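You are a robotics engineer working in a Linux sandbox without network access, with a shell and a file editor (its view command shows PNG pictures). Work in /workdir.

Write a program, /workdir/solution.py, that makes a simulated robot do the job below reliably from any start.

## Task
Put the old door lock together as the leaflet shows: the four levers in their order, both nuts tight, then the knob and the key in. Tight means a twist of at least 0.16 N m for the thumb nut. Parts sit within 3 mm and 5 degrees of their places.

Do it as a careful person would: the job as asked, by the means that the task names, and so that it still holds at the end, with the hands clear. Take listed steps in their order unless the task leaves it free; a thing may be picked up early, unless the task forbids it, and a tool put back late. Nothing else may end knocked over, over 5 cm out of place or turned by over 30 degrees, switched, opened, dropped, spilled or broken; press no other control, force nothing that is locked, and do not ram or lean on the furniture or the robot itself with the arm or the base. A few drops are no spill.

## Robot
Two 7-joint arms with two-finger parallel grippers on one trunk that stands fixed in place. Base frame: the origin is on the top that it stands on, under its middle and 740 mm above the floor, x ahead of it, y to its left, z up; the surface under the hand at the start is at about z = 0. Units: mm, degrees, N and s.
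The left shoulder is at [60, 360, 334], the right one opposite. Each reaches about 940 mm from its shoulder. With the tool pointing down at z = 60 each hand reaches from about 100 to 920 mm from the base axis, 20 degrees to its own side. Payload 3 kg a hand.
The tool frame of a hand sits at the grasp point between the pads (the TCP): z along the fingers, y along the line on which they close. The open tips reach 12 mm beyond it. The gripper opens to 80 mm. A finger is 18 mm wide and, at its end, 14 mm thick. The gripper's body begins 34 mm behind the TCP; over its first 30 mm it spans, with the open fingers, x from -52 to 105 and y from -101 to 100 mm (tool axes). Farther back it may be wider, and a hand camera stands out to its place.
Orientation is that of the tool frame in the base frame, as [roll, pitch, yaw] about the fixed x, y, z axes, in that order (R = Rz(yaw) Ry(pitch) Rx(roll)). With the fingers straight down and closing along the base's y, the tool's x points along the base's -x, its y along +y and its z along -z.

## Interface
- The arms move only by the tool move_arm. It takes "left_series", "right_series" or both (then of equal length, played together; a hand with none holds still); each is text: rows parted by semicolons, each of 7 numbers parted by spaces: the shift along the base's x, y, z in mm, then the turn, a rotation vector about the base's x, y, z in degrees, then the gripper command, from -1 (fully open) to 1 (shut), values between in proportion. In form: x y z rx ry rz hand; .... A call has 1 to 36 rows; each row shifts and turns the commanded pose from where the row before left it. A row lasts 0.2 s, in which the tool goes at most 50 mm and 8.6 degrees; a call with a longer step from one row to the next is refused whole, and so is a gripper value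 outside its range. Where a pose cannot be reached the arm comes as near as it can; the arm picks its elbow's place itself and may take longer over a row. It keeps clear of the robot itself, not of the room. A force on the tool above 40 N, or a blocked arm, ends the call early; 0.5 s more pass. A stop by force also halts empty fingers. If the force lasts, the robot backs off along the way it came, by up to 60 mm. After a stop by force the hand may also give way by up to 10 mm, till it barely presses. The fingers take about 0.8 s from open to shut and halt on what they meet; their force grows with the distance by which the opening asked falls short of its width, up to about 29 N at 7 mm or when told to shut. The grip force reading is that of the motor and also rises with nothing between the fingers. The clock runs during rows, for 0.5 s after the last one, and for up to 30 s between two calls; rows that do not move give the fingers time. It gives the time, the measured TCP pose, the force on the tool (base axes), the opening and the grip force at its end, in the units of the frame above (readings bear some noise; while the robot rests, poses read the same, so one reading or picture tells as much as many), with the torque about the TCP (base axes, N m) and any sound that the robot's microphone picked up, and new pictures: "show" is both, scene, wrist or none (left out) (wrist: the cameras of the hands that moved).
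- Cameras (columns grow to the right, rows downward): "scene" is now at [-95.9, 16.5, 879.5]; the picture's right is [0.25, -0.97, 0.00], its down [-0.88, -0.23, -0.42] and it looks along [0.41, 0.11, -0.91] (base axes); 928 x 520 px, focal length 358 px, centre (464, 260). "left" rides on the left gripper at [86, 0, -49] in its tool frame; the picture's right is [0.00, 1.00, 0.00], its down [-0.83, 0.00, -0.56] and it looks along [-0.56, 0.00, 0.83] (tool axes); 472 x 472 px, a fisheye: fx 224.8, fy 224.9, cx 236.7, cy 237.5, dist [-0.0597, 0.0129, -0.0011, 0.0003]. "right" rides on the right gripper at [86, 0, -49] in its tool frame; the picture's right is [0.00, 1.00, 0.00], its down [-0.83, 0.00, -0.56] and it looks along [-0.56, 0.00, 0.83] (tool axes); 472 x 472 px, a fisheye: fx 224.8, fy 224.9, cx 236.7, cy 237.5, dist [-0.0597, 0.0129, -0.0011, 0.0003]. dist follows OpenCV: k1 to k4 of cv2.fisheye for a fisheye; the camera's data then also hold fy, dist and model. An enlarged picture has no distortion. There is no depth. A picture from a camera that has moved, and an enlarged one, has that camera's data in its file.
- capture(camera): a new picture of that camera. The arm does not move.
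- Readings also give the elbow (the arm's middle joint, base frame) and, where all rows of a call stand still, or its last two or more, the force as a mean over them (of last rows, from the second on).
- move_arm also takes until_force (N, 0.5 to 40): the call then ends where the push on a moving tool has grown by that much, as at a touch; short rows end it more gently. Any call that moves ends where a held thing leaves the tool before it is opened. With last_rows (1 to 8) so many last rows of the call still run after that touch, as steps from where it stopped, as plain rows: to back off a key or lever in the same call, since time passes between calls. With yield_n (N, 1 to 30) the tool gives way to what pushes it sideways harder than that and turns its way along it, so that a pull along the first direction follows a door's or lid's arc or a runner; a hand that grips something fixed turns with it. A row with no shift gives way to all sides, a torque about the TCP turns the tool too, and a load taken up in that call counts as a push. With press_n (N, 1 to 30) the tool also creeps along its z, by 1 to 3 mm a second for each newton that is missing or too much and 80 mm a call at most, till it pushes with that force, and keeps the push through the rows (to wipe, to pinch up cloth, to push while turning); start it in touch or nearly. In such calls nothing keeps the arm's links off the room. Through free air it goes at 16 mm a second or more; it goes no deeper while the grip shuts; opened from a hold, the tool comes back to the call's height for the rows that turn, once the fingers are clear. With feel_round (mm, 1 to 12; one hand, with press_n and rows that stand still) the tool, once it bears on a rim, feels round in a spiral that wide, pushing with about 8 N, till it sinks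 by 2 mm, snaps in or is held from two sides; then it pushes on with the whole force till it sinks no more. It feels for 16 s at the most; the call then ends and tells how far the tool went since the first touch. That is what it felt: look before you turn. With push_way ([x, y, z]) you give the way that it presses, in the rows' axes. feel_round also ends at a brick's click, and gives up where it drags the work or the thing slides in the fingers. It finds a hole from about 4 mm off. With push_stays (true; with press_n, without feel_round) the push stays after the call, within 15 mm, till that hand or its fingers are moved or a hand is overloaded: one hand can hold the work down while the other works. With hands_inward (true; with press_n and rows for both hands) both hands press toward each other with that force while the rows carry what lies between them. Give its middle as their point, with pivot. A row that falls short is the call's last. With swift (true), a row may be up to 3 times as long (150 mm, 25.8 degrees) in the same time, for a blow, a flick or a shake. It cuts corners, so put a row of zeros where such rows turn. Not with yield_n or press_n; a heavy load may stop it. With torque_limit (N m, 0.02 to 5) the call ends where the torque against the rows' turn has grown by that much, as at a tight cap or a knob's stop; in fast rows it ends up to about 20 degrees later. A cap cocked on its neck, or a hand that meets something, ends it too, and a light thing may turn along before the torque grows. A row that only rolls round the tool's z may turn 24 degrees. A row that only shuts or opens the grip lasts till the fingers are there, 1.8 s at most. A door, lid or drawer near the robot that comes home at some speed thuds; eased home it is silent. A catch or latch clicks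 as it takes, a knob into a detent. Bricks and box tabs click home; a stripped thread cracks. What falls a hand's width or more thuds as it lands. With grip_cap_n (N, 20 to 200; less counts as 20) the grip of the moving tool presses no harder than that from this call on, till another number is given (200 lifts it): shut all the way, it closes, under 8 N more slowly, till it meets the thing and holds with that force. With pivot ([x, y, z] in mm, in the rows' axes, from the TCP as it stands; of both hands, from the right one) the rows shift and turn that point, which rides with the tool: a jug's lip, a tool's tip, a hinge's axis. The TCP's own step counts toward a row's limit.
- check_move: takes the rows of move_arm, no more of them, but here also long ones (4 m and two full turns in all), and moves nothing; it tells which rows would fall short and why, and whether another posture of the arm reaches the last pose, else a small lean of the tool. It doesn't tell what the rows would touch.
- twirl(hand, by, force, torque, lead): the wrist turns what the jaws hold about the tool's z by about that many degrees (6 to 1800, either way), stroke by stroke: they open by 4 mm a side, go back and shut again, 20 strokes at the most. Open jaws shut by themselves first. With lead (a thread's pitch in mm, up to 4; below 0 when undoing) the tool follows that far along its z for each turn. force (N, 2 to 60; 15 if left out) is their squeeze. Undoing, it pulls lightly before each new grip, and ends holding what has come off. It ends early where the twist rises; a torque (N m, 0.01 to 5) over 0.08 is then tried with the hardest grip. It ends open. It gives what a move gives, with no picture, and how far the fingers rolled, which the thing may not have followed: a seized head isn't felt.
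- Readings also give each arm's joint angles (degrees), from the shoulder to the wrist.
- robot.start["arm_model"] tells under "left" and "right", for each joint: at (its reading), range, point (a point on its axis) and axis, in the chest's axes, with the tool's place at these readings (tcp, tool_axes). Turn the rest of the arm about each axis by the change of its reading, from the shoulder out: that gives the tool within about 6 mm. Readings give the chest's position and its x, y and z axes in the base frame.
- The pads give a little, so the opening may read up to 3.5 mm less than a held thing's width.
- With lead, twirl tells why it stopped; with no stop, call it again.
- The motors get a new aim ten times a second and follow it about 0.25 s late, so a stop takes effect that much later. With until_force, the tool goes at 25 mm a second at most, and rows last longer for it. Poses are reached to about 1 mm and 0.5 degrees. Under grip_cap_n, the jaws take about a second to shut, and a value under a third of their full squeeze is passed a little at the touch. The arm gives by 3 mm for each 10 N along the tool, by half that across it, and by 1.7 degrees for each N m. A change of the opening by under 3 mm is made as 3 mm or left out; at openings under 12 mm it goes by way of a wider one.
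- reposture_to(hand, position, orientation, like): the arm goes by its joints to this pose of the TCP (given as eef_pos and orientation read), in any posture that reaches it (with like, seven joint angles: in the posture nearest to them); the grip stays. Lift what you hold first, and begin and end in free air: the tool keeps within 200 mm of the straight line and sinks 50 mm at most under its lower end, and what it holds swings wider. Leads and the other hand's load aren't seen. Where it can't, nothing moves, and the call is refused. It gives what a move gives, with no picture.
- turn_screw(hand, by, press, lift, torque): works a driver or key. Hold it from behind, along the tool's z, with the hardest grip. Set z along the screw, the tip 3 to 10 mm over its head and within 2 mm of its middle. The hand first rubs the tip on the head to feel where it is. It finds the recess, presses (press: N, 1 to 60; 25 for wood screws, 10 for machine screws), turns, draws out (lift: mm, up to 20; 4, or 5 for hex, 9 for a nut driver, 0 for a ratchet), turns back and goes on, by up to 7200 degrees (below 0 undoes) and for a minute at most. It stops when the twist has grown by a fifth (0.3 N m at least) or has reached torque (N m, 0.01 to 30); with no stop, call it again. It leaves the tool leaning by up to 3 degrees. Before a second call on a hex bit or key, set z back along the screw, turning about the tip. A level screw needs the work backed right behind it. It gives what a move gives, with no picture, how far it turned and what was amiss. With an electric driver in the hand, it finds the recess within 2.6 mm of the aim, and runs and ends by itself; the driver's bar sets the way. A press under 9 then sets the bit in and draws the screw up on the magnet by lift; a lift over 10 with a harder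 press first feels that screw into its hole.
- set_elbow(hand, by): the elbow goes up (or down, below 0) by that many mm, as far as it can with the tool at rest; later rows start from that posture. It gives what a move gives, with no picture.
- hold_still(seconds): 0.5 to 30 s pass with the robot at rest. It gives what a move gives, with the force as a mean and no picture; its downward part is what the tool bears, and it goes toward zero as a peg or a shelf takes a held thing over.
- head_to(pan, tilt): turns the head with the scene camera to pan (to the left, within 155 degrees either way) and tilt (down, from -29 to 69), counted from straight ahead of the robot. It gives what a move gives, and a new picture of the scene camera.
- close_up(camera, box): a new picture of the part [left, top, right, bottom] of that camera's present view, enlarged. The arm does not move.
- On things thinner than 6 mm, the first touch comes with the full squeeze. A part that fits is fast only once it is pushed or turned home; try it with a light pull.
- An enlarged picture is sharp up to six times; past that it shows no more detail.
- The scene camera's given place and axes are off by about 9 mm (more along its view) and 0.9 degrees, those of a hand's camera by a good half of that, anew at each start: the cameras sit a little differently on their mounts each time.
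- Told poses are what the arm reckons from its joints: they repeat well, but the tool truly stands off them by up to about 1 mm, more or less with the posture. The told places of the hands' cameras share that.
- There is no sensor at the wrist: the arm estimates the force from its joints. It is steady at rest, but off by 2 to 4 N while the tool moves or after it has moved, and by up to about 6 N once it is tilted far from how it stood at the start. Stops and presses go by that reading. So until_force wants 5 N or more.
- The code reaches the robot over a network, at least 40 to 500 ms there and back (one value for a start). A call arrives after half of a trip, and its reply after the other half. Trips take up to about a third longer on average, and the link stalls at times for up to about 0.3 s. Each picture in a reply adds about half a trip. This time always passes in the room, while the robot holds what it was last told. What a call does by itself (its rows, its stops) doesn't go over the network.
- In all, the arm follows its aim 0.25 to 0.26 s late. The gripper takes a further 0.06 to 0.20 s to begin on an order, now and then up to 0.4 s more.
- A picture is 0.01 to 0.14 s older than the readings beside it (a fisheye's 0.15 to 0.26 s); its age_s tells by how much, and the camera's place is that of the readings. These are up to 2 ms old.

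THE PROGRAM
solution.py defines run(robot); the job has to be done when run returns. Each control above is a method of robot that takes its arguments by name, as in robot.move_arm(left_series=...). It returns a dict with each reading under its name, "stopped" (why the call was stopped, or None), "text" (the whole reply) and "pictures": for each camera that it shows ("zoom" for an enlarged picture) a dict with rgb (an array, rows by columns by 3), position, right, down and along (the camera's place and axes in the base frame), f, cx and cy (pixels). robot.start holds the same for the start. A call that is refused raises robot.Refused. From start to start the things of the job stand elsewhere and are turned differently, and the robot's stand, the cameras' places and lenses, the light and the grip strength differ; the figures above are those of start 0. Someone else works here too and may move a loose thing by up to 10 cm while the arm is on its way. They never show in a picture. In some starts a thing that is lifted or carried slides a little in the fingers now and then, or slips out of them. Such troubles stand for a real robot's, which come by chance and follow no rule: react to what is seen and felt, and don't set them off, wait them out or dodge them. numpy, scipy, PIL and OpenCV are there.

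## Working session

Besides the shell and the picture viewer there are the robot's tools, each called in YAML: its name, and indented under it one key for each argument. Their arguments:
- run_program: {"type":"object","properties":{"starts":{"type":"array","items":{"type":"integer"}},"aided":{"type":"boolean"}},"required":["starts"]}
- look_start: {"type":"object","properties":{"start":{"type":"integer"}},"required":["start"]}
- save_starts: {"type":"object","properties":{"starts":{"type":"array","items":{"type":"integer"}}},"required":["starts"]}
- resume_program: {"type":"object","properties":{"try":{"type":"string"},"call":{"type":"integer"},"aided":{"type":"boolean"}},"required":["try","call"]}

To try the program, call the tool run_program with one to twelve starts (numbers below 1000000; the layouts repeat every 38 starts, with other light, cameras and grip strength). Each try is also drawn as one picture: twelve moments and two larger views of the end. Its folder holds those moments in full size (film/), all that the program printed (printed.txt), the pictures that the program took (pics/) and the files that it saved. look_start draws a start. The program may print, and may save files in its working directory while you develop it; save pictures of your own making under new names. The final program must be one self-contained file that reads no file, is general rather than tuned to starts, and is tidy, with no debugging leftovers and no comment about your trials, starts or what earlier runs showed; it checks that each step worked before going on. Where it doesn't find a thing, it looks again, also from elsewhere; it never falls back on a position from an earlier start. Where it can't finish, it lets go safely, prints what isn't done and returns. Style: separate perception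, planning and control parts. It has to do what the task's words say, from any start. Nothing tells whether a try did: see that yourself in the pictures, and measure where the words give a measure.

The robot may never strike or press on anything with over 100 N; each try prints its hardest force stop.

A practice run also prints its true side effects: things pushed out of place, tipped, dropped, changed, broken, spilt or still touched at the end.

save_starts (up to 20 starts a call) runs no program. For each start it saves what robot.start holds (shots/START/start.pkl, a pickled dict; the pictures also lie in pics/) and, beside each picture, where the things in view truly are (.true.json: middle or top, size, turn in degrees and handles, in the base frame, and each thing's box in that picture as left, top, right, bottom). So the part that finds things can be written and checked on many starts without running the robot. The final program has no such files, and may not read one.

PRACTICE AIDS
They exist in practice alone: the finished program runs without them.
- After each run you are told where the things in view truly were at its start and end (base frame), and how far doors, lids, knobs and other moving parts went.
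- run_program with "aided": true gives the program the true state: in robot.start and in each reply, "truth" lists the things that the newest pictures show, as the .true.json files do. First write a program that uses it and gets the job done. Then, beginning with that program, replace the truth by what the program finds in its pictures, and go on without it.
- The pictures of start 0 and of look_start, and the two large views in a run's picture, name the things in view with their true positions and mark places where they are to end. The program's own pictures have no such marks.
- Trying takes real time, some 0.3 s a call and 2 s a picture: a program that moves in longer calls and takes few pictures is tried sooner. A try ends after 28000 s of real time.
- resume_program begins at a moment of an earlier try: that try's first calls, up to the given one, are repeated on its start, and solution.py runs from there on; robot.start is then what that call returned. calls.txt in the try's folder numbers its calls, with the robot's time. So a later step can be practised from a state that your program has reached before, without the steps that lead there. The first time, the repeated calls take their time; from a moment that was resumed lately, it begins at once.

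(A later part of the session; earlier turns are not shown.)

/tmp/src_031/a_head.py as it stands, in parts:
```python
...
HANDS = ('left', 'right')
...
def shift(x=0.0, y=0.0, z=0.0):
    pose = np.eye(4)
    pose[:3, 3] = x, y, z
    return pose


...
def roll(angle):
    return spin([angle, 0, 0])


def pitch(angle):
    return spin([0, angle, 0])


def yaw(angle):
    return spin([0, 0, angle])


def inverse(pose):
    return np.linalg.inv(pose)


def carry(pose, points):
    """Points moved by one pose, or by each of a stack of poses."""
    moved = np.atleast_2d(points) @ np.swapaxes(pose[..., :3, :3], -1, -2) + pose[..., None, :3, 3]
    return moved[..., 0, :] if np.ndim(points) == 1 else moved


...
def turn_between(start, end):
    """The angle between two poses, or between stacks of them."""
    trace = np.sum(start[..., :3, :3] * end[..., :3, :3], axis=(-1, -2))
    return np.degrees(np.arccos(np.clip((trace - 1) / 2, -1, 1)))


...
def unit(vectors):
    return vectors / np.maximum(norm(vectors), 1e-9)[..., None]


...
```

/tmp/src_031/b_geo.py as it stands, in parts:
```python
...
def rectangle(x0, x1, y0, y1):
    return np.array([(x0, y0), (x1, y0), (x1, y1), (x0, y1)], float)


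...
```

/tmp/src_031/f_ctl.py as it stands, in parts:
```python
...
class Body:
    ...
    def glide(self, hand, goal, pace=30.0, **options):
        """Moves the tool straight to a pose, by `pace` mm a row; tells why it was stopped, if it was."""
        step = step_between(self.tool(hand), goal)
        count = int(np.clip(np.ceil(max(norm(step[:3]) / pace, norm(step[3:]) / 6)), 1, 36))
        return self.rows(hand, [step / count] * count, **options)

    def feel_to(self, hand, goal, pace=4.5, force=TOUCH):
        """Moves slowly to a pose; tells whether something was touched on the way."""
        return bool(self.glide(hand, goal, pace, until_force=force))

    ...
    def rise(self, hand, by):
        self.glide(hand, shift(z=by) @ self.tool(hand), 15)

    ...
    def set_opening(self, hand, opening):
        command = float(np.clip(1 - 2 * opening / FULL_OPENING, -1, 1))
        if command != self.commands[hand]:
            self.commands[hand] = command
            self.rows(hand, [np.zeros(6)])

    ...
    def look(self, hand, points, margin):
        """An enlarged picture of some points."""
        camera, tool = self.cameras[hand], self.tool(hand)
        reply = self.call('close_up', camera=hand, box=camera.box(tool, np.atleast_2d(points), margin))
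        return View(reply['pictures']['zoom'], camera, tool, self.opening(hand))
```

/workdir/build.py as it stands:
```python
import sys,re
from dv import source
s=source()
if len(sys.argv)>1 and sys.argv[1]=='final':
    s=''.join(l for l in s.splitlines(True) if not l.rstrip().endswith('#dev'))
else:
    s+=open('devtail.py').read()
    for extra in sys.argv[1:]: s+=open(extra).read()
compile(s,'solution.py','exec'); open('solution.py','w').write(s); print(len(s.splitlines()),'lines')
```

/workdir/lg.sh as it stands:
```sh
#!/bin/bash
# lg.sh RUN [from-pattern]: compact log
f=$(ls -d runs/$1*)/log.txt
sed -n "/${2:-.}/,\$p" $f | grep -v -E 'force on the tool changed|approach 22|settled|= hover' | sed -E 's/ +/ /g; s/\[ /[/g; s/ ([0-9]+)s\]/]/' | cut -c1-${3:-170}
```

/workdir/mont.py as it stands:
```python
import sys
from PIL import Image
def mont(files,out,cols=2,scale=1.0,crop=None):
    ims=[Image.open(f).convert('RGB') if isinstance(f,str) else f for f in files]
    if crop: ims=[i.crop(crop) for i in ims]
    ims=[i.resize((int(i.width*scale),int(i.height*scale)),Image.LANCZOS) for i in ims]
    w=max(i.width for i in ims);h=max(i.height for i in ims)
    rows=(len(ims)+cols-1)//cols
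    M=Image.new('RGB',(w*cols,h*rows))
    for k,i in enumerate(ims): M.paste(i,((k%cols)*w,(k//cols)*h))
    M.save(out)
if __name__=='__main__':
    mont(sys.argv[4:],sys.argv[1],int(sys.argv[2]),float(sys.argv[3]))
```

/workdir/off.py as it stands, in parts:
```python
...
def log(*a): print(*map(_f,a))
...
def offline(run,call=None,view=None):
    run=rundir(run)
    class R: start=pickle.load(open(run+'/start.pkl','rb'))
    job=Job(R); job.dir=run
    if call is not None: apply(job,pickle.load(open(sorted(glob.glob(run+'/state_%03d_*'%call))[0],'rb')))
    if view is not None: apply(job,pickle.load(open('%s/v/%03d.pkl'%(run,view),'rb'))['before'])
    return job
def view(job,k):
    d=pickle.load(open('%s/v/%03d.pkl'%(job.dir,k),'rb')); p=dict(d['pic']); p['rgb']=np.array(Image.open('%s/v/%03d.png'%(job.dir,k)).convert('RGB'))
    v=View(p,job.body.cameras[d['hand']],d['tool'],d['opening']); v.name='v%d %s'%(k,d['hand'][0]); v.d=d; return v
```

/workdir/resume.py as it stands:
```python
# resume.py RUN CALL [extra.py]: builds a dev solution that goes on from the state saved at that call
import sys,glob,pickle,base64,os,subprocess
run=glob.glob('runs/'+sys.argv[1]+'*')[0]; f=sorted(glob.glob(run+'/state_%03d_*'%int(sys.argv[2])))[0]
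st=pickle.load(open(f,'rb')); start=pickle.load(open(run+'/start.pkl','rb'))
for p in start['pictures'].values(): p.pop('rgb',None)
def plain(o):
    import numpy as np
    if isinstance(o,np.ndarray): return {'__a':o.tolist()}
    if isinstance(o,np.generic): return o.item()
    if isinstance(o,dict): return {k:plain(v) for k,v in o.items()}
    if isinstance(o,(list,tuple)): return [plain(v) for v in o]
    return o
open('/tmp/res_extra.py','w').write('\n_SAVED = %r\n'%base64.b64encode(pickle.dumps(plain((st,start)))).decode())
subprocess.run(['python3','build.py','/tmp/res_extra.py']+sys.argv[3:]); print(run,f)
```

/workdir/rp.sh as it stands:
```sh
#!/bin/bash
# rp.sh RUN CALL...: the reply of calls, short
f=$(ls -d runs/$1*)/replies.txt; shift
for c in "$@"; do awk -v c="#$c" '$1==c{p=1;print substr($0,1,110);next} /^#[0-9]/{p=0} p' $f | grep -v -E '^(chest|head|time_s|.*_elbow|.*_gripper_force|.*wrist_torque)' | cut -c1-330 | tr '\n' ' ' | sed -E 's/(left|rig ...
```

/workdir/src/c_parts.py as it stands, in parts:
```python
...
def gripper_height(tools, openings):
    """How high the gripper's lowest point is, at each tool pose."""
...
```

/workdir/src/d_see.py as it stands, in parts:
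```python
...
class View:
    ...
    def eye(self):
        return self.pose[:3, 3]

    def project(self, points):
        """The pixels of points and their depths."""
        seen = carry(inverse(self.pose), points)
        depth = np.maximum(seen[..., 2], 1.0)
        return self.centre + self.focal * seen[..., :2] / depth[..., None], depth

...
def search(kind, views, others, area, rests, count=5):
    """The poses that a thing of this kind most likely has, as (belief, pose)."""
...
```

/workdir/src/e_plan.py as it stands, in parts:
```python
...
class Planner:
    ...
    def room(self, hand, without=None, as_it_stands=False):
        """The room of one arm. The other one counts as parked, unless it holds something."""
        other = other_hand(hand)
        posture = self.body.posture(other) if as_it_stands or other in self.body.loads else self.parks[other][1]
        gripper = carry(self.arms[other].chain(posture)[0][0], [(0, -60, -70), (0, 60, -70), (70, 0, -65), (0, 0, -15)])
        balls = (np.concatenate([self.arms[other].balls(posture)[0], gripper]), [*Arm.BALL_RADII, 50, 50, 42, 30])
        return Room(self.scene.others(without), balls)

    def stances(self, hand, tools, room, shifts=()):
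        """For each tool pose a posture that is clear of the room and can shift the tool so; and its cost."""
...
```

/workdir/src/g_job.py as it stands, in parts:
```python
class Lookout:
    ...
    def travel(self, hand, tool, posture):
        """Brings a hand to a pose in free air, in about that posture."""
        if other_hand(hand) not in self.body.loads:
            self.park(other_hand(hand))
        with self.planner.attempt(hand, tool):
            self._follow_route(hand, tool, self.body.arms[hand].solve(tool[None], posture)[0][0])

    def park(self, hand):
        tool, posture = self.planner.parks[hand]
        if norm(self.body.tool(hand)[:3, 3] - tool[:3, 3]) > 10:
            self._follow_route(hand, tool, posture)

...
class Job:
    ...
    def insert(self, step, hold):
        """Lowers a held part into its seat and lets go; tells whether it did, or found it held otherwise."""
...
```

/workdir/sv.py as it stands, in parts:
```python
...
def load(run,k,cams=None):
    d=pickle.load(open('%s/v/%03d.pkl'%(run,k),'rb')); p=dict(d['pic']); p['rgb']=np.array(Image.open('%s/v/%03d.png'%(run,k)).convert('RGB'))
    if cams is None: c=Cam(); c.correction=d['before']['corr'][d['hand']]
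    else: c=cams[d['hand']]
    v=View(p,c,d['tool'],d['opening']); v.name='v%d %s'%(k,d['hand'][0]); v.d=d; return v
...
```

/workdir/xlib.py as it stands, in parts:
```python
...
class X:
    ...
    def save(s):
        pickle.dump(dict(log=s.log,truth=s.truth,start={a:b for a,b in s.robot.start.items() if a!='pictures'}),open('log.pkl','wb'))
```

resume_program:
  try: "runs/017_start19"
  call: 130
  aided: true

```text
start 19: the program ran to its end; ended at 423 s after 300 calls; force stops 0; side effects: none; picture: runs/035_start19/film.png
truly, at the start (base frame, mm): dead bolt middle [499.0, 318.0, 8.0], turned -164.0 degrees; brass lock lever middle [316.0, 447.0, 16.0], turned -17.0 degrees; steel lock lever middle [286.0, 352.0, 16.0], turned -17.0 degrees; copper lock lever middle [331.0, 495.0, 16.0], turned -17.0 degrees; black lock lever middle [301.0, 399.0, 16.0], turned -17.0 degrees; latch bolt middle [172.0, 2.0, 6.0], turned 137.0 degrees; brass follower middle [255.0, 15.0, 11.0], turned 19.0 degrees; lock cover middle [136.0, -113.0, 9.0], turned -73.0 degrees; white door knob middle [440.0, -149.0, 33.0], turned -43.0 degrees; iron door key middle [418.0, -289.0, 43.0], turned -82.0 degrees; thumb nut middle [303.0, -164.0, 8.0], turned 20.0 degrees; thumb nut middle [275.0, -253.0, 8.0], turned 50.0 degrees; leaflet middle [620.0, -22.0, 133.0], turned -100.0 degrees; lock case middle [350.0, 50.0, 30.0], turned -90.0 degrees; knob block middle [411.0, -241.0, 13.0], turned -82.0 degrees; lock parts board middle [296.0, 375.0, 8.0], turned -107.0 degrees
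truly, at the end (base frame, mm): dead bolt middle [499.0, 318.0, 8.0], turned -164.0 degrees; brass lock lever middle [316.0, 447.0, 16.0], turned -17.0 degrees; steel lock lever middle [286.0, 352.0, 16.0], turned -17.0 degrees; copper lock lever middle [331.0, 495.0, 16.0], turned -17.0 degrees; black lock lever middle [301.0, 399.0, 16.0], turned -17.0 degrees; latch bolt middle [172.0, 2.0, 6.0], turned 137.0 degrees; brass follower middle [255.0, 15.0, 11.0], turned 19.0 degrees; lock cover middle [136.0, -113.0, 9.0], turned -73.0 degrees; white door knob middle [440.0, -149.0, 33.0], turned -43.0 degrees; iron door key middle [418.0, -289.0, 43.0], turned -82.0 degrees; thumb nut middle [303.0, -164.0, 8.0], turned 20.0 degrees; thumb nut middle [275.0, -253.0, 8.0], turned 50.0 degrees; knob block middle [411.0, -241.0, 13.0], turned -82.0 degrees
```

```bash
cd /workdir; cat > /tmp/p.py <<'EOF'
import json,re,glob,sys,collections
D=json.load(open(glob.glob('/workdir/runs/%s*/probe.json'%sys.argv[1])[0]))
def parse(d):
    m=re.search(r'\(row (\d): ([^;]*); short by ([\d.]+) mm and ([\d.]+)',d['rep'])
    if not m: return 'ok'
    w=m.group(2); k='B' if 'body' in w else 'O' if 'other' in w else 'S' if 'itself' in w else 'J' if 'joint' in w else '?'
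    return (k+'%3.0f'%(40+float(m.group(3)))) if m.group(1)=='2' else k.lower()+'---'
if __name__=='__main__':
  for by in (360,-360):
    print('base',by)
    for le in (0,20,40,60):
        print(le,' '.join('%d:%s'%(d['turn'],parse(d)) for d in D if d['base'][1]==by and d['lean']==le and d['z']==20 and d['g']==1))
    print(' '.join('t%d l%d z%d g%d:%s |'%(d['turn'],d['lean'],d['z'],d['g'],parse(d)) for d in D if d['base'][1]==by and (d['z']!=20 or d['g']!=1)))
  print(collections.Counter(re.search(r'\(row \d: ([^;]*)',d['rep']).group(1) for d in D if '(row' in d['rep']))
EOF
python3 /tmp/p.py 035; cat runs/035*/log.txt
```

```text
base 360
0 -90:B209 -75:B205 -60:B193 -45:B169 -30:O159 -15:B161 0:O159 15:B161 30:O159 45:B178 60:B194 75:B205 90:B207 90:b--- 105:b--- 120:b--- 135:b--- 150:B237 165:B213 180:B215 195:B213 210:B196 225:B169 240:B193 255:B205 270:B209
20 -90:B185 -75:B184 -60:B171 -45:B150 -30:B139 -15:B142 0:B139 15:B142 30:B140 45:B148 60:B171 75:B184 90:B185 90:b--- 105:b--- 120:J244 135:O167 150:B166 165:B182 180:B185 195:B182 210:B166 225:B148 240:B171 255:B184 270:B185
40 -90:B155 -75:B155 -60:B151 -45:B143 -30:B131 -15:O119 0:O117 15:O119 30:B129 45:B142 60:B151 75:B155 90:B155 90:j--- 105:B155 120:B151 135:B143 150:B135 165:B147 180:B147 195:B146 210:B135 225:B143 240:B151 255:B155 270:B155
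60 -90:B143 -75:B143 -60:B140 -45:B133 -30:B125 -15:B116 0:B 93 15:B114 30:B125 45:B133 60:B140 75:B143 90:B143 90:B144 105:B144 120:B140 135:B133 150:B125 165:B116 180:B110 195:B116 210:B125 225:B133 240:B140 255:B143 270:B143
t0 l0 z20 g-1:O159 | t0 l0 z50 g1:O181 | t0 l0 z90 g1:O190 | t0 l0 z140 g1:O196 | t90 l0 z20 g-1:B207 | t90 l0 z50 g1:B207 | t90 l0 z90 g1:B207 | t90 l0 z140 g1:O196 | t0 l40 z20 g-1:O117 | t0 l40 z50 g1:B116 | t0 l40 z90 g1:B112 | t0 l40 z140 g1:B114 | t0 l75 z20 g-1:B 85 | t0 l75 z50 g1:B112 | t0 l75 z90 g1:B112 | t0 l75 z140 g1:B112 | t45 l20 z20 g-1:B148 | t45 l20 z50 g1:B148 | t45 l20 z90 g1:O148 | t45 l20 z140 g1:O154 | t180 l0 z20 g-1:B215 | t180 l0 z50 g1:B215 | t180 l0 z90 g1:B208 | t180 l0 z140 g1:O194 | t270 l0 z20 g-1:B209 | t270 l0 z50 g1:B209 | t270 l0 z90 g1:B207 | t270 l0 z140 g1:O194 | t180 l40 z20 g-1:B147 | t180 l40 z50 g1:O147 | t180 l40 z90 g1:O113 | t180 l40 z140 g1:B113 | t180 l75 z20 g-1:B 85 | t180 l75 z50 g1:B112 | t180 l75 z90 g1:B112 | t180 l75 z140 g1:B112 | t225 l20 z20 g-1:B148 | t225 l20 z50 g1:B148 | t225 l20 z90 g1:B148 | t225 l20 z140 g1:B147 |
base -360
0 -90:B200 -75:B195 -60:B181 -45:B152 -30:B150 -15:B151 0:B149 15:B151 30:B152 45:B178 60:B189 75:b--- 90:b--- 90:B197 105:B196 120:B182 135:B166 150:B190 165:J213 180:J212 195:J212 210:B181 225:B165 240:B188 255:J210 270:J210
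20 -90:B177 -75:B174 -60:J159 -45:J157 -30:J157 -15:J168 0:J189 15:J202 30:B198 45:B224 60:B235 75:B238 90:j--- 90:B177 105:B174 120:J159 135:J157 150:B161 165:B175 180:B175 195:B171 210:J157 225:J157 240:B165 255:B175 270:B177
40 -90:B147 -75:B146 -60:B140 -45:B131 -30:J123 -15:J123 0:J123 15:J118 30:J124 45:B148 60:B158 75:B156 90:j--- 90:B147 105:B146 120:B140 135:J129 150:J129 165:B139 180:B139 195:B136 210:J124 225:B136 240:B143 255:B147 270:B146
60 -90:B135 -75:B133 -60:B129 -45:B121 -30:B113 -15:B102 0:B 83 15:B109 30:B119 45:B127 60:B133 75:B135 90:j--- 90:B135 105:B133 120:B129 135:B121 150:B113 165:B102 180:B102 195:B110 210:B119 225:B127 240:B132 255:B135 270:B135
t0 l0 z20 g-1:B149 | t0 l0 z50 g1:J235 | t0 l0 z90 g1:J298 | t0 l0 z140 g1:B277 | t90 l0 z20 g-1:b--- | t90 l0 z50 g1:b--- | t90 l0 z90 g1:b--- | t90 l0 z140 g1:b--- | t0 l40 z20 g-1:J123 | t0 l40 z50 g1:J136 | t0 l40 z90 g1:J146 | t0 l40 z140 g1:B123 | t0 l75 z20 g-1:B 78 | t0 l75 z50 g1:B106 | t0 l75 z90 g1:B106 | t0 l75 z140 g1:B106 | t45 l20 z20 g-1:B224 | t45 l20 z50 g1:B223 | t45 l20 z90 g1:B214 | t45 l20 z140 g1:B198 | t180 l0 z20 g-1:J212 | t180 l0 z50 g1:J214 | t180 l0 z90 g1:J254 | t180 l0 z140 g1:J258 | t270 l0 z20 g-1:J210 | t270 l0 z50 g1:J230 | t270 l0 z90 g1:J253 | t270 l0 z140 g1:J257 | t180 l40 z20 g-1:B139 | t180 l40 z50 g1:B139 | t180 l40 z90 g1:B110 | t180 l40 z140 g1:B106 | t180 l75 z20 g-1:B 79 | t180 l75 z50 g1:B105 | t180 l75 z90 g1:B105 | t180 l75 z140 g1:B105 | t225 l20 z20 g-1:J157 | t225 l20 z50 g1:J171 | t225 l20 z90 g1:J180 | t225 l20 z140 g1:J178 |
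Counter({"the arm would meet the robot's body": 224, 'joint 4 at its end (1 is at the shoulder)': 23, 'the arm would meet the other arm': 19, 'joint 4, 6 at its end (1 is at the shoulder)': 7, 'joint 4, 7 at its end (1 is at the shoulder)': 5, 'joint 2, 4 at its end (1 is at the shoulder)': 4, 'joint 7 at its end (1 is at the shoulder)': 3, 'joint 2, 7 at its end (1 is at the shoulder)': 2, 'joint 1, 4 at its end (1 is at the shoulder)': 1})
[142 v0 336s] ===== end
```

```bash
cd /workdir; cat > /tmp/x.py <<'EOF'
def experiment(job):
    import json
    b, L, P = job.body, job.lookout, job.planner
    for h in HANDS: L.park(h)
    hand = 'right'; out = []
    b.set_opening(hand, 30)
    # az: direction in the tool's xy plane that points down when leaning
    for az, leans in ((0, (0, 15, 22, 28, 34, 42)), (180, (35, 45, 52, 58, 65, 75)), (90, (10, 20, 30)), (150, (30, 45, 55)), (30, (22, 34)), (165, (45, 58))):
        for le in leans:
            R = yaw(170) @ pitch(le) @ yaw(az) @ roll(180)   # leans toward the robot; tool direction az points down
            tool = shift(530, -440, 0) @ R
            low = gripper_height(tool[None], np.array([30.0]))[0]
            tool = shift(z=-low + 12) @ tool
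            q, c = P.stances(hand, tool[None], P.room(hand), [-30 * Z])
            try:
                if turn_between(b.tool(hand), tool) > 25:
                    b.rise(hand, 60); L.travel(hand, shift(z=70) @ tool, q[0])
                b.glide(hand, tool, 10)
                t = b.feel_to(hand, shift(z=-45) @ tool, 1.5, 5)
                T = b.tool(hand)
                log(az, le, t, 'down', T[2, :3] * -1, 'h', T[2, 3], 'model', gripper_height(T[None], np.array([30.0]))[0], b.state['right_contact_force'])
                b.rise(hand, 35)
            except Trouble as e: log(az, le, 'no', e)
    b.rise(hand, 100)
    T = shift(380, -120, 260) @ yaw(180) @ roll(180)
    L.travel(hand, T, P.stances(hand, T[None], P.room(hand))[0][0])
    b.loads[hand] = job.scene['key'], np.eye(4); b.gaps[hand] = 0
    for d in (np.array([0, 1, 0.]), np.array([0.5, 0.8, -0.3])):
        R = roll(-90) @ yaw(-90) @ roll(180) if False else None
        zt = -unit(d); xt = unit(Z - (Z @ zt) * zt); t2 = np.eye(4); t2[:3, :3] = np.column_stack([xt, np.cross(zt, xt), zt])
        t2[:3, 3] = carry(T, np.array([25, 0, -50.])) + 250 * unit(d) - 86 * xt
        try:
            L.travel('left', t2, P.stances('left', t2[None], P.room('left'))[0][0])
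            b.look('left', carry(T, np.array([25, 0, -50.])), 100)
        except Trouble as e: log('no view', e)
    del b.loads[hand]
EOF
python3 resume.py 017 130 /tmp/x.py
```

```text
2334 lines
runs/017_start19 runs/017_start19/state_130_dead_bolt.pkl
```

resume_program:
  try: "runs/017_start19"
  call: 130
  aided: true

```text
start 19: the program ran to its end; ended at 558 s after 87 calls; force stops 3, the hardest at 255 N; side effects: none; picture: runs/036_start19/film.png
truly, at the start (base frame, mm): dead bolt middle [499.0, 318.0, 8.0], turned -164.0 degrees; brass lock lever middle [316.0, 447.0, 16.0], turned -17.0 degrees; steel lock lever middle [286.0, 352.0, 16.0], turned -17.0 degrees; copper lock lever middle [331.0, 495.0, 16.0], turned -17.0 degrees; black lock lever middle [301.0, 399.0, 16.0], turned -17.0 degrees; latch bolt middle [172.0, 2.0, 6.0], turned 137.0 degrees; brass follower middle [255.0, 15.0, 11.0], turned 19.0 degrees; lock cover middle [136.0, -113.0, 9.0], turned -73.0 degrees; white door knob middle [440.0, -149.0, 33.0], turned -43.0 degrees; iron door key middle [418.0, -289.0, 43.0], turned -82.0 degrees; thumb nut middle [303.0, -164.0, 8.0], turned 20.0 degrees; thumb nut middle [275.0, -253.0, 8.0], turned 50.0 degrees; leaflet middle [620.0, -22.0, 133.0], turned -100.0 degrees; lock case middle [350.0, 50.0, 30.0], turned -90.0 degrees; knob block middle [411.0, -241.0, 13.0], turned -82.0 degrees; lock parts board middle [296.0, 375.0, 8.0], turned -107.0 degrees
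truly, at the end (base frame, mm): dead bolt middle [499.0, 318.0, 8.0], turned -164.0 degrees; brass lock lever middle [316.0, 447.0, 16.0], turned -17.0 degrees; steel lock lever middle [286.0, 352.0, 16.0], turned -17.0 degrees; copper lock lever middle [331.0, 495.0, 16.0], turned -17.0 degrees; black lock lever middle [301.0, 399.0, 16.0], turned -17.0 degrees; latch bolt middle [172.0, 2.0, 6.0], turned 137.0 degrees; brass follower middle [255.0, 15.0, 11.0], turned 19.0 degrees; lock cover middle [136.0, -113.0, 9.0], turned -73.0 degrees; white door knob middle [440.0, -149.0, 33.0], turned -43.0 degrees; iron door key middle [418.0, -289.0, 43.0], turned -82.0 degrees; thumb nut middle [303.0, -164.0, 8.0], turned 20.0 degrees; thumb nut middle [275.0, -253.0, 8.0], turned 50.0 degrees; knob block middle [411.0, -241.0, 13.0], turned -82.0 degrees; lock case middle [350.0, 50.0, 30.0], turned -90.0 degrees; leaflet middle [631.0, -12.0, 133.0], turned -98.0 degrees
solution.py:1723: UserWarning: Gimbal lock detected. Setting third angle to zero since it is not possible to uniquely determine all angles.
  self._follow_route(hand, tool, self.body.arms[hand].solve(tool[None], posture)[0][0])
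```

```bash
cd /workdir; ./lg.sh 036; ls runs/036*/v
```

```text
[135 v0] 0 0 True down [-0. 0. 1.] h 12.20 model 0.14 [-1.0, -0.4, 1.8]
[138 v0] 0 15 True down [0.26 0. 0.97] h 14.00 model 0.41 [-0.1, -0.8, 0.8]
[141 v0] 0 22 True down [0.37 0. 0.93] h 14.40 model 0.48 [1.0, -0.1, 0.6]
[144 v0] 0 28 True down [0.47 0. 0.88] h 14.90 model -10.57 [-1.2, 0.1, -0.2]
[147 v0] 0 34 False down [0.51 0. 0.86] h 48.90 model 18.63 [-0.6, -1.0, -1.1]
[150 v0] 0 42 False down [0.54 0. 0.84] h 62.80 model 28.57 [-1.4, 0.6, -0.1]
[156 v0] 180 35 True down [-0.57 0. 0.82] h 14.80 model 0.67 [-0.7, 0.3, 0.6]
[159 v0] 180 45 True down [-0.71 -0. 0.7 ] h 14.80 model -3.14 [-0.1, 0.5, 0.8]
[162 v0] 180 52 False down [-0.75 0. 0.66] h 41.60 model 19.71 [-0.6, 0.6, 1.0]
[165 v0] 180 58 False down [-0.78 -0. 0.63] h 52.60 model 28.49 [-0.5, -0.2, 0.0]
[168 v0] 180 65 False down [-0.8 -0.01 0.61] h 72.70 model 46.61 [0.8, -0.9, -0.8]
[171 v0] 180 75 False down [-0.82 -0.01 0.57] h 100.70 model 72.06 [-1.1, 0.7, 0.7]
[173 v0] 90 10 no the right arm has no clear way
[180 v0] 90 20 True down [-0. 0.34 0.94] h 21.20 model -0.21 [0.2, 0.9, 0.6]
[183 v0] 90 30 False down [0. 0.49 0.87] h 30.80 model 5.79 [0.4, -1.3, 1.3]
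[187 v0] stopped reposture_to stopped (right hand): the force on the tool passed its limit at 84 N (the readings are from after the stop); the commanded pose is now the m
[187 v0] 150 30 no the right arm did not get through
[192 v0] 150 45 True down [-0.61 0.35 0.71] h 24.40 model -10.67 [0.3, -0.9, 0.3]
[195 v0] 150 55 False down [-0.66 0.38 0.65] h 43.80 model 1.84 [-1.2, -0.3, -0.7]
[203 v0] 30 22 True down [0.32 0.18 0.93] h 19.40 model 0.38 [-1.1, -0.5, 0.4]
[206 v0] 30 34 False down [0.43 0.25 0.87] h 30.60 model 3.42 [-2.5, -0.6, -1.2]
[210 v0] stopped reposture_to stopped (right hand): the force on the tool passed its limit at 255 N (the readings are from after the stop); the commanded pose is now the 
[210 v0] 165 45 no the right arm did not get through
[211 v0] 165 58 no the right arm has no clear way
[217 v1] stopped reposture_to stopped (left hand): the force on the tool passed its limit at 152 N (the readings are from after the stop); the commanded pose is now the m
[217 v1] no view the left arm did not get through
[217 v1] ===== end
000.after
000.pkl
000.png
```

```bash
cd /workdir; ./rp.sh 036 185 186 187 208 209 210 215 216 217 | cut -c1-520
```

```text
#185 move_arm {'series': '0.000 0.000 15.000 0.000 0.000 0.000 0.250;0.000 0.000 15.000 0.000 0.000 0.00 eef_pos: [364.0, 577.2, 495.7] orientation: [-180.0, -18.2, -165.0] contact_force: [0.5, -0.3, -1.7] finger_gap: 80.0 joint angles: [-32.5, -21.2, 0.2, 114.5, -5.5, 104.0, -17.8] eef_pos: [531.0, -440.2, 126.1] orientation: [-150.7, 0.1, -100.1] contact_force: [-0.3, -1.4, -1.3] finger_gap: 29.8 joint angles: [-4.6, 12.2, -6.0, 157.1, -4.4, -18.6, -85.5] right joints allow a turn about the tool's z of: [280.0, -
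#186 reposture_to {'hand': 'right', 'position': [534.9151359940284, -283.08540140128645, 232.0903361115175], ' eef_pos: [363.9, 577.3, 495.6] orientation: [-180.0, -18.2, -165.0] contact_force: [0.4, -0.3, -1.7] finger_gap: 80.0 joint angles: [-32.5, -21.2, 0.2, 114.6, -5.5, 104.0, -17.8] eef_pos: [534.9, -283.2, 232.2] orientation: [-164.0, 1.3, -85.2] contact_force: [-0.7, -0.9, -1.6] finger_gap: 29.8 joint angles: [5.3, -8.0, 4.1, 149.9, 1.4, 22.0, -86.5] 
#187 reposture_to {'hand': 'right', 'position': [720.6933511570107, -159.16330214161485, 141.78042343887265],  eef_pos: [363.9, 577.2, 495.8] orientation: [-180.0, -18.2, -164.9] contact_force: [0.5, -0.7, -1.7] finger_gap: 80.0 joint angles: [-32.5, -21.2, 0.2, 114.5, -5.5, 104.0, -17.8] eef_pos: [607.9, -246.7, 224.3] orientation: [-171.8, -1.4, -79.7] contact_force: [0.0, 0.4, 1.7] finger_gap: 29.8 joint angles: [6.4, 6.7, 5.5, 129.8, -3.9, 35.4, -85.5] stops so far: 1, the hardest at 84 N stopped (right hand): 
#208 move_arm {'series': '0.000 0.000 15.000 0.000 0.000 0.000 0.250;0.000 0.000 15.000 0.000 0.000 0.00 eef_pos: [363.9, 577.1, 495.7] orientation: [-180.0, -18.2, -165.0] contact_force: [0.4, -0.9, -1.1] finger_gap: 80.0 joint angles: [-32.4, -21.2, 0.1, 114.5, -5.5, 104.0, -17.8] eef_pos: [537.0, -441.4, 125.4] orientation: [-163.7, 25.5, -156.1] contact_force: [0.0, 0.4, -1.7] finger_gap: 29.8 joint angles: [-12.1, 13.2, 3.7, 156.1, 4.7, -19.3, -33.8] right joints allow a turn about the tool's z of: [220.0, -25
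#209 reposture_to {'hand': 'right', 'position': [614.6903213294031, -441.9780221571517, 438.0051436488761], 'o eef_pos: [363.9, 577.1, 495.7] orientation: [-180.0, -18.2, -165.0] contact_force: [0.4, -0.9, -1.0] finger_gap: 80.0 joint angles: [-32.4, -21.2, 0.1, 114.6, -5.5, 104.0, -17.8] eef_pos: [614.2, -442.4, 438.7] orientation: [-162.2, 24.6, -150.8] contact_force: [0.2, -0.1, -0.6] finger_gap: 29.8 joint angles: [-8.7, -15.1, 0.3, 130.0, 0.0, 35.0, -33.7] stops so far: 1, the hardest at 84 N 
#210 reposture_to {'hand': 'right', 'position': [788.5229500888865, -254.68801416069482, 258.68967077239824],  eef_pos: [363.9, 577.1, 495.9] orientation: [-180.0, -18.2, -165.0] contact_force: [0.6, -0.7, -1.0] finger_gap: 80.0 joint angles: [-32.4, -21.2, 0.1, 114.5, -5.5, 104.0, -17.8] eef_pos: [726.5, -360.2, 377.1] orientation: [-166.1, 5.4, -127.5] contact_force: [-4.3, -0.2, -0.8] finger_gap: 29.8 joint angles: [0.0, 11.5, 1.0, 101.1, -5.8, 53.3, -48.0] stops so far: 2, the hardest at 255 N stopped (right ha
#215 close_up {'camera': 'left', 'box': [171, 66, 298, 179]} 2.66 times; it has an f, cx and cy of its own 
#216 reposture_to {'hand': 'left', 'position': [574.603785287147, 137.18272006046936, 437.8731349329186], 'ori eef_pos: [575.0, 136.8, 437.8] orientation: [-170.6, 28.4, 176.1] contact_force: [-0.7, -0.1, -0.4] finger_gap: 80.0 joint angles: [24.1, -14.8, -0.6, 129.7, -0.6, 35.2, 17.6] eef_pos: [380.2, -119.7, 260.1] orientation: [180.0, 0.1, 179.9] contact_force: [-0.7, 0.4, 1.5] finger_gap: 29.8 joint angles: [35.4, -19.9, 1.6, 151.3, 0.6, 48.5, 36.5] stops so far: 2, the hardest at 255 N 
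#217 reposture_to {'hand': 'left', 'position': [869.9736600617958, 14.478892944953742, 468.7583954661935], 'or eef_pos: [761.3, 56.0, 486.0] orientation: [163.4, 47.9, 138.9] contact_force: [-5.2, 1.6, 2.9] finger_gap: 80.0 joint angles: [22.0, 15.1, 1.3, 96.4, -10.5, 18.8, -2.1] eef_pos: [380.4, -120.0, 260.2] orientation: [180.0, 0.1, 179.9] contact_force: [-1.9, -1.0, 0.7] finger_gap: 29.8 joint angles: [35.3, -19.9, 1.6, 151.4, 0.6, 48.5, 36.5] stops so far: 3, the hardest at 255 N stopped (left hand): the forc
```

View /workdir/runs/036_start19/film.png

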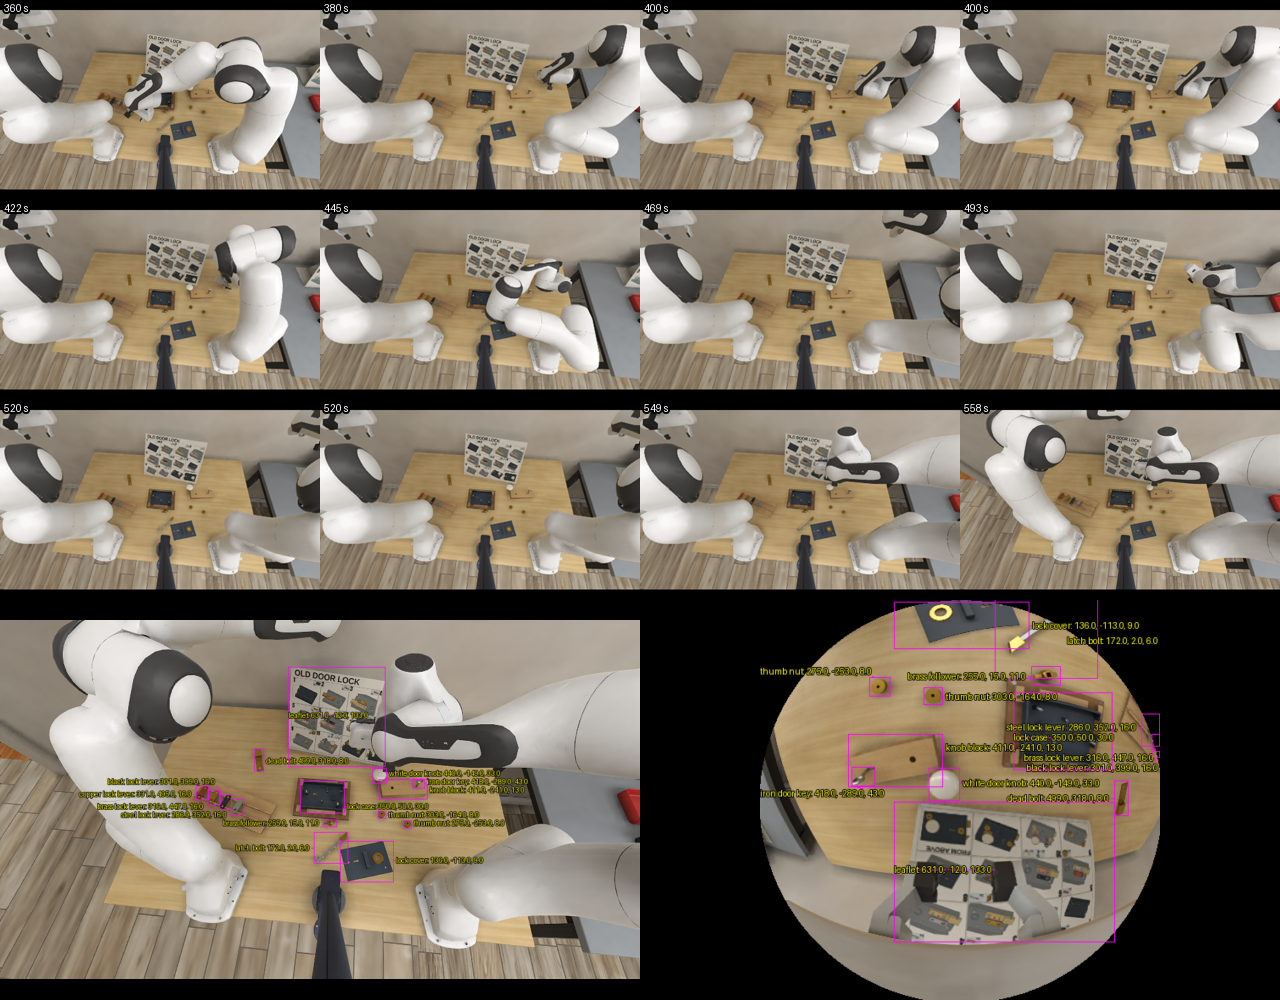

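```bash
cd /workdir; python3 - <<'EOF'
from PIL import Image,ImageDraw
from mont import mont
ims=[]
for s in range(0,38):
    im=Image.open(f'shots/{s}/pics/000_scene.png').convert('RGB').resize((310,174),Image.LANCZOS); ImageDraw.Draw(im).text((3,3),str(s),fill=(255,0,0),font_size=16); ims.append(im)
mont(ims,'/tmp/a.png',5,1)
EOF
python3 - <<'EOF'
import pickle,glob
for r in ('017','024_start22','024_start23','024_start27','024_start36'):
    st=pickle.load(open(sorted(glob.glob('/workdir/runs/%s*/state_*explored*'%r))[0],'rb')); print(r,[int(v) for v in st['table']],st['poses']['case'][:2,3].round(),st['poses']['leaflet'][:2,3].round())
EOF
```

```text
017 [-70, 770, -590, 700] [350.  51.] [622. -21.]
024_start22 [-80, 780, -750, 570] [ 349. -100.] [614. -70.]
024_start23 [-70, 770, -700, 600] [349. -50.] [601.  -9.]
024_start27 [-80, 780, -650, 650] [351.  -0.] [637.  67.]
024_start36 [-70, 780, -650, 640] [350.   0.] [659.  16.]
```

View /tmp/a.png

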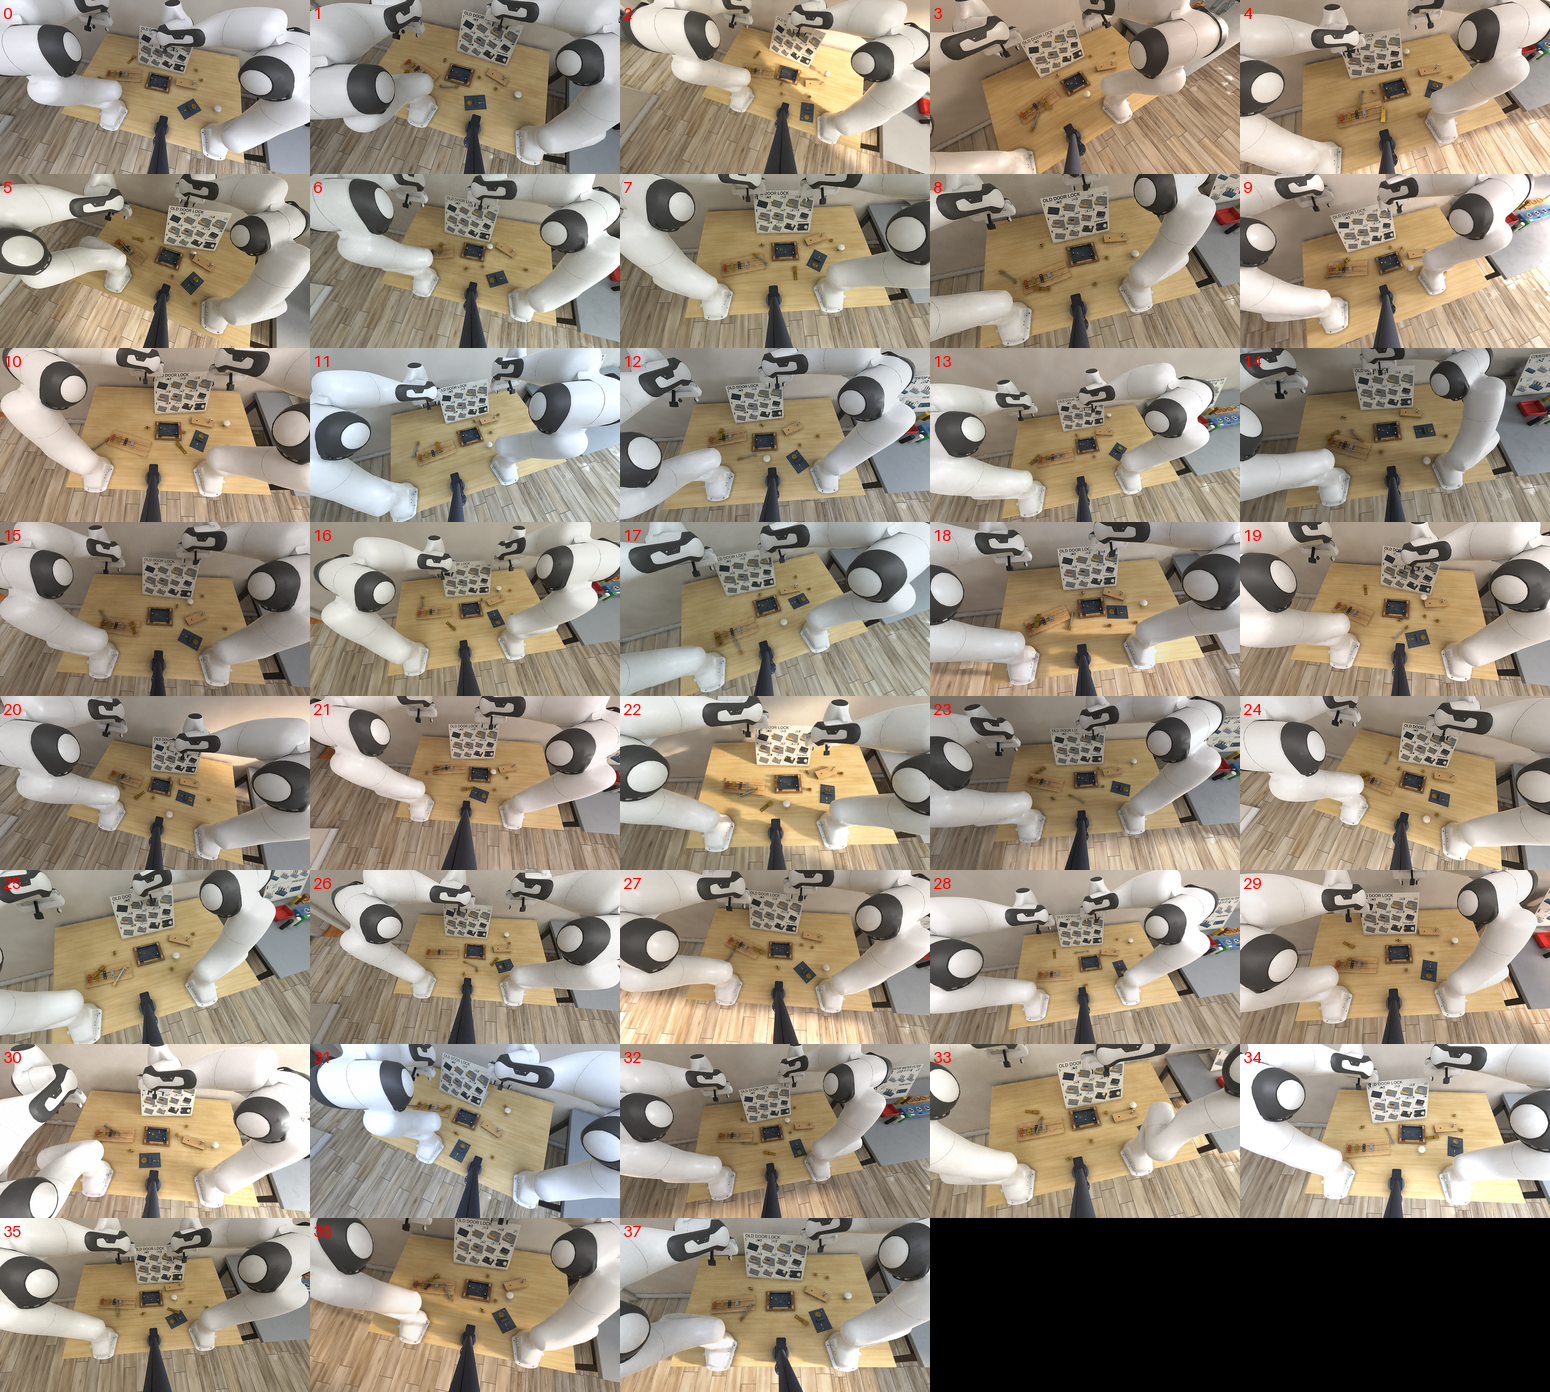

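```bash
cd /workdir; cat > /tmp/d.py <<'EOF'
import sys; sys.path.insert(0,'/workdir')
from off import *
job=offline('036',view=0); v=view(job,0); T=job.body.tool('right'); sc=2.2
im=Image.fromarray(v.rgb); im=im.resize((int(im.width*sc),int(im.height*sc)),Image.BICUBIC); d=ImageDraw.Draw(im)
e=carry(inverse(T),v.eye); print(e); y=np.sign(e[1])*20
for x in range(-70,131,10):
    for z in range(-120,21,10):
        u=(v.project(carry(T,np.array([[x,y,z]],float)))[0][0]+.5)*sc-.5
        r=2 if x%50==0 and z%50==0 else 1
        d.rectangle([u[0]-r,u[1]-r,u[0]+r,u[1]+r],fill=(255,0,0))
        if r==2: d.text((u[0]+4,u[1]),'%d,%d'%(x,z),fill=(0,120,255),font_size=15)
im.save('/tmp/a.png')
EOF
python3 /tmp/d.py
```

```text
[ 27.35 304.4  -53.17]
```

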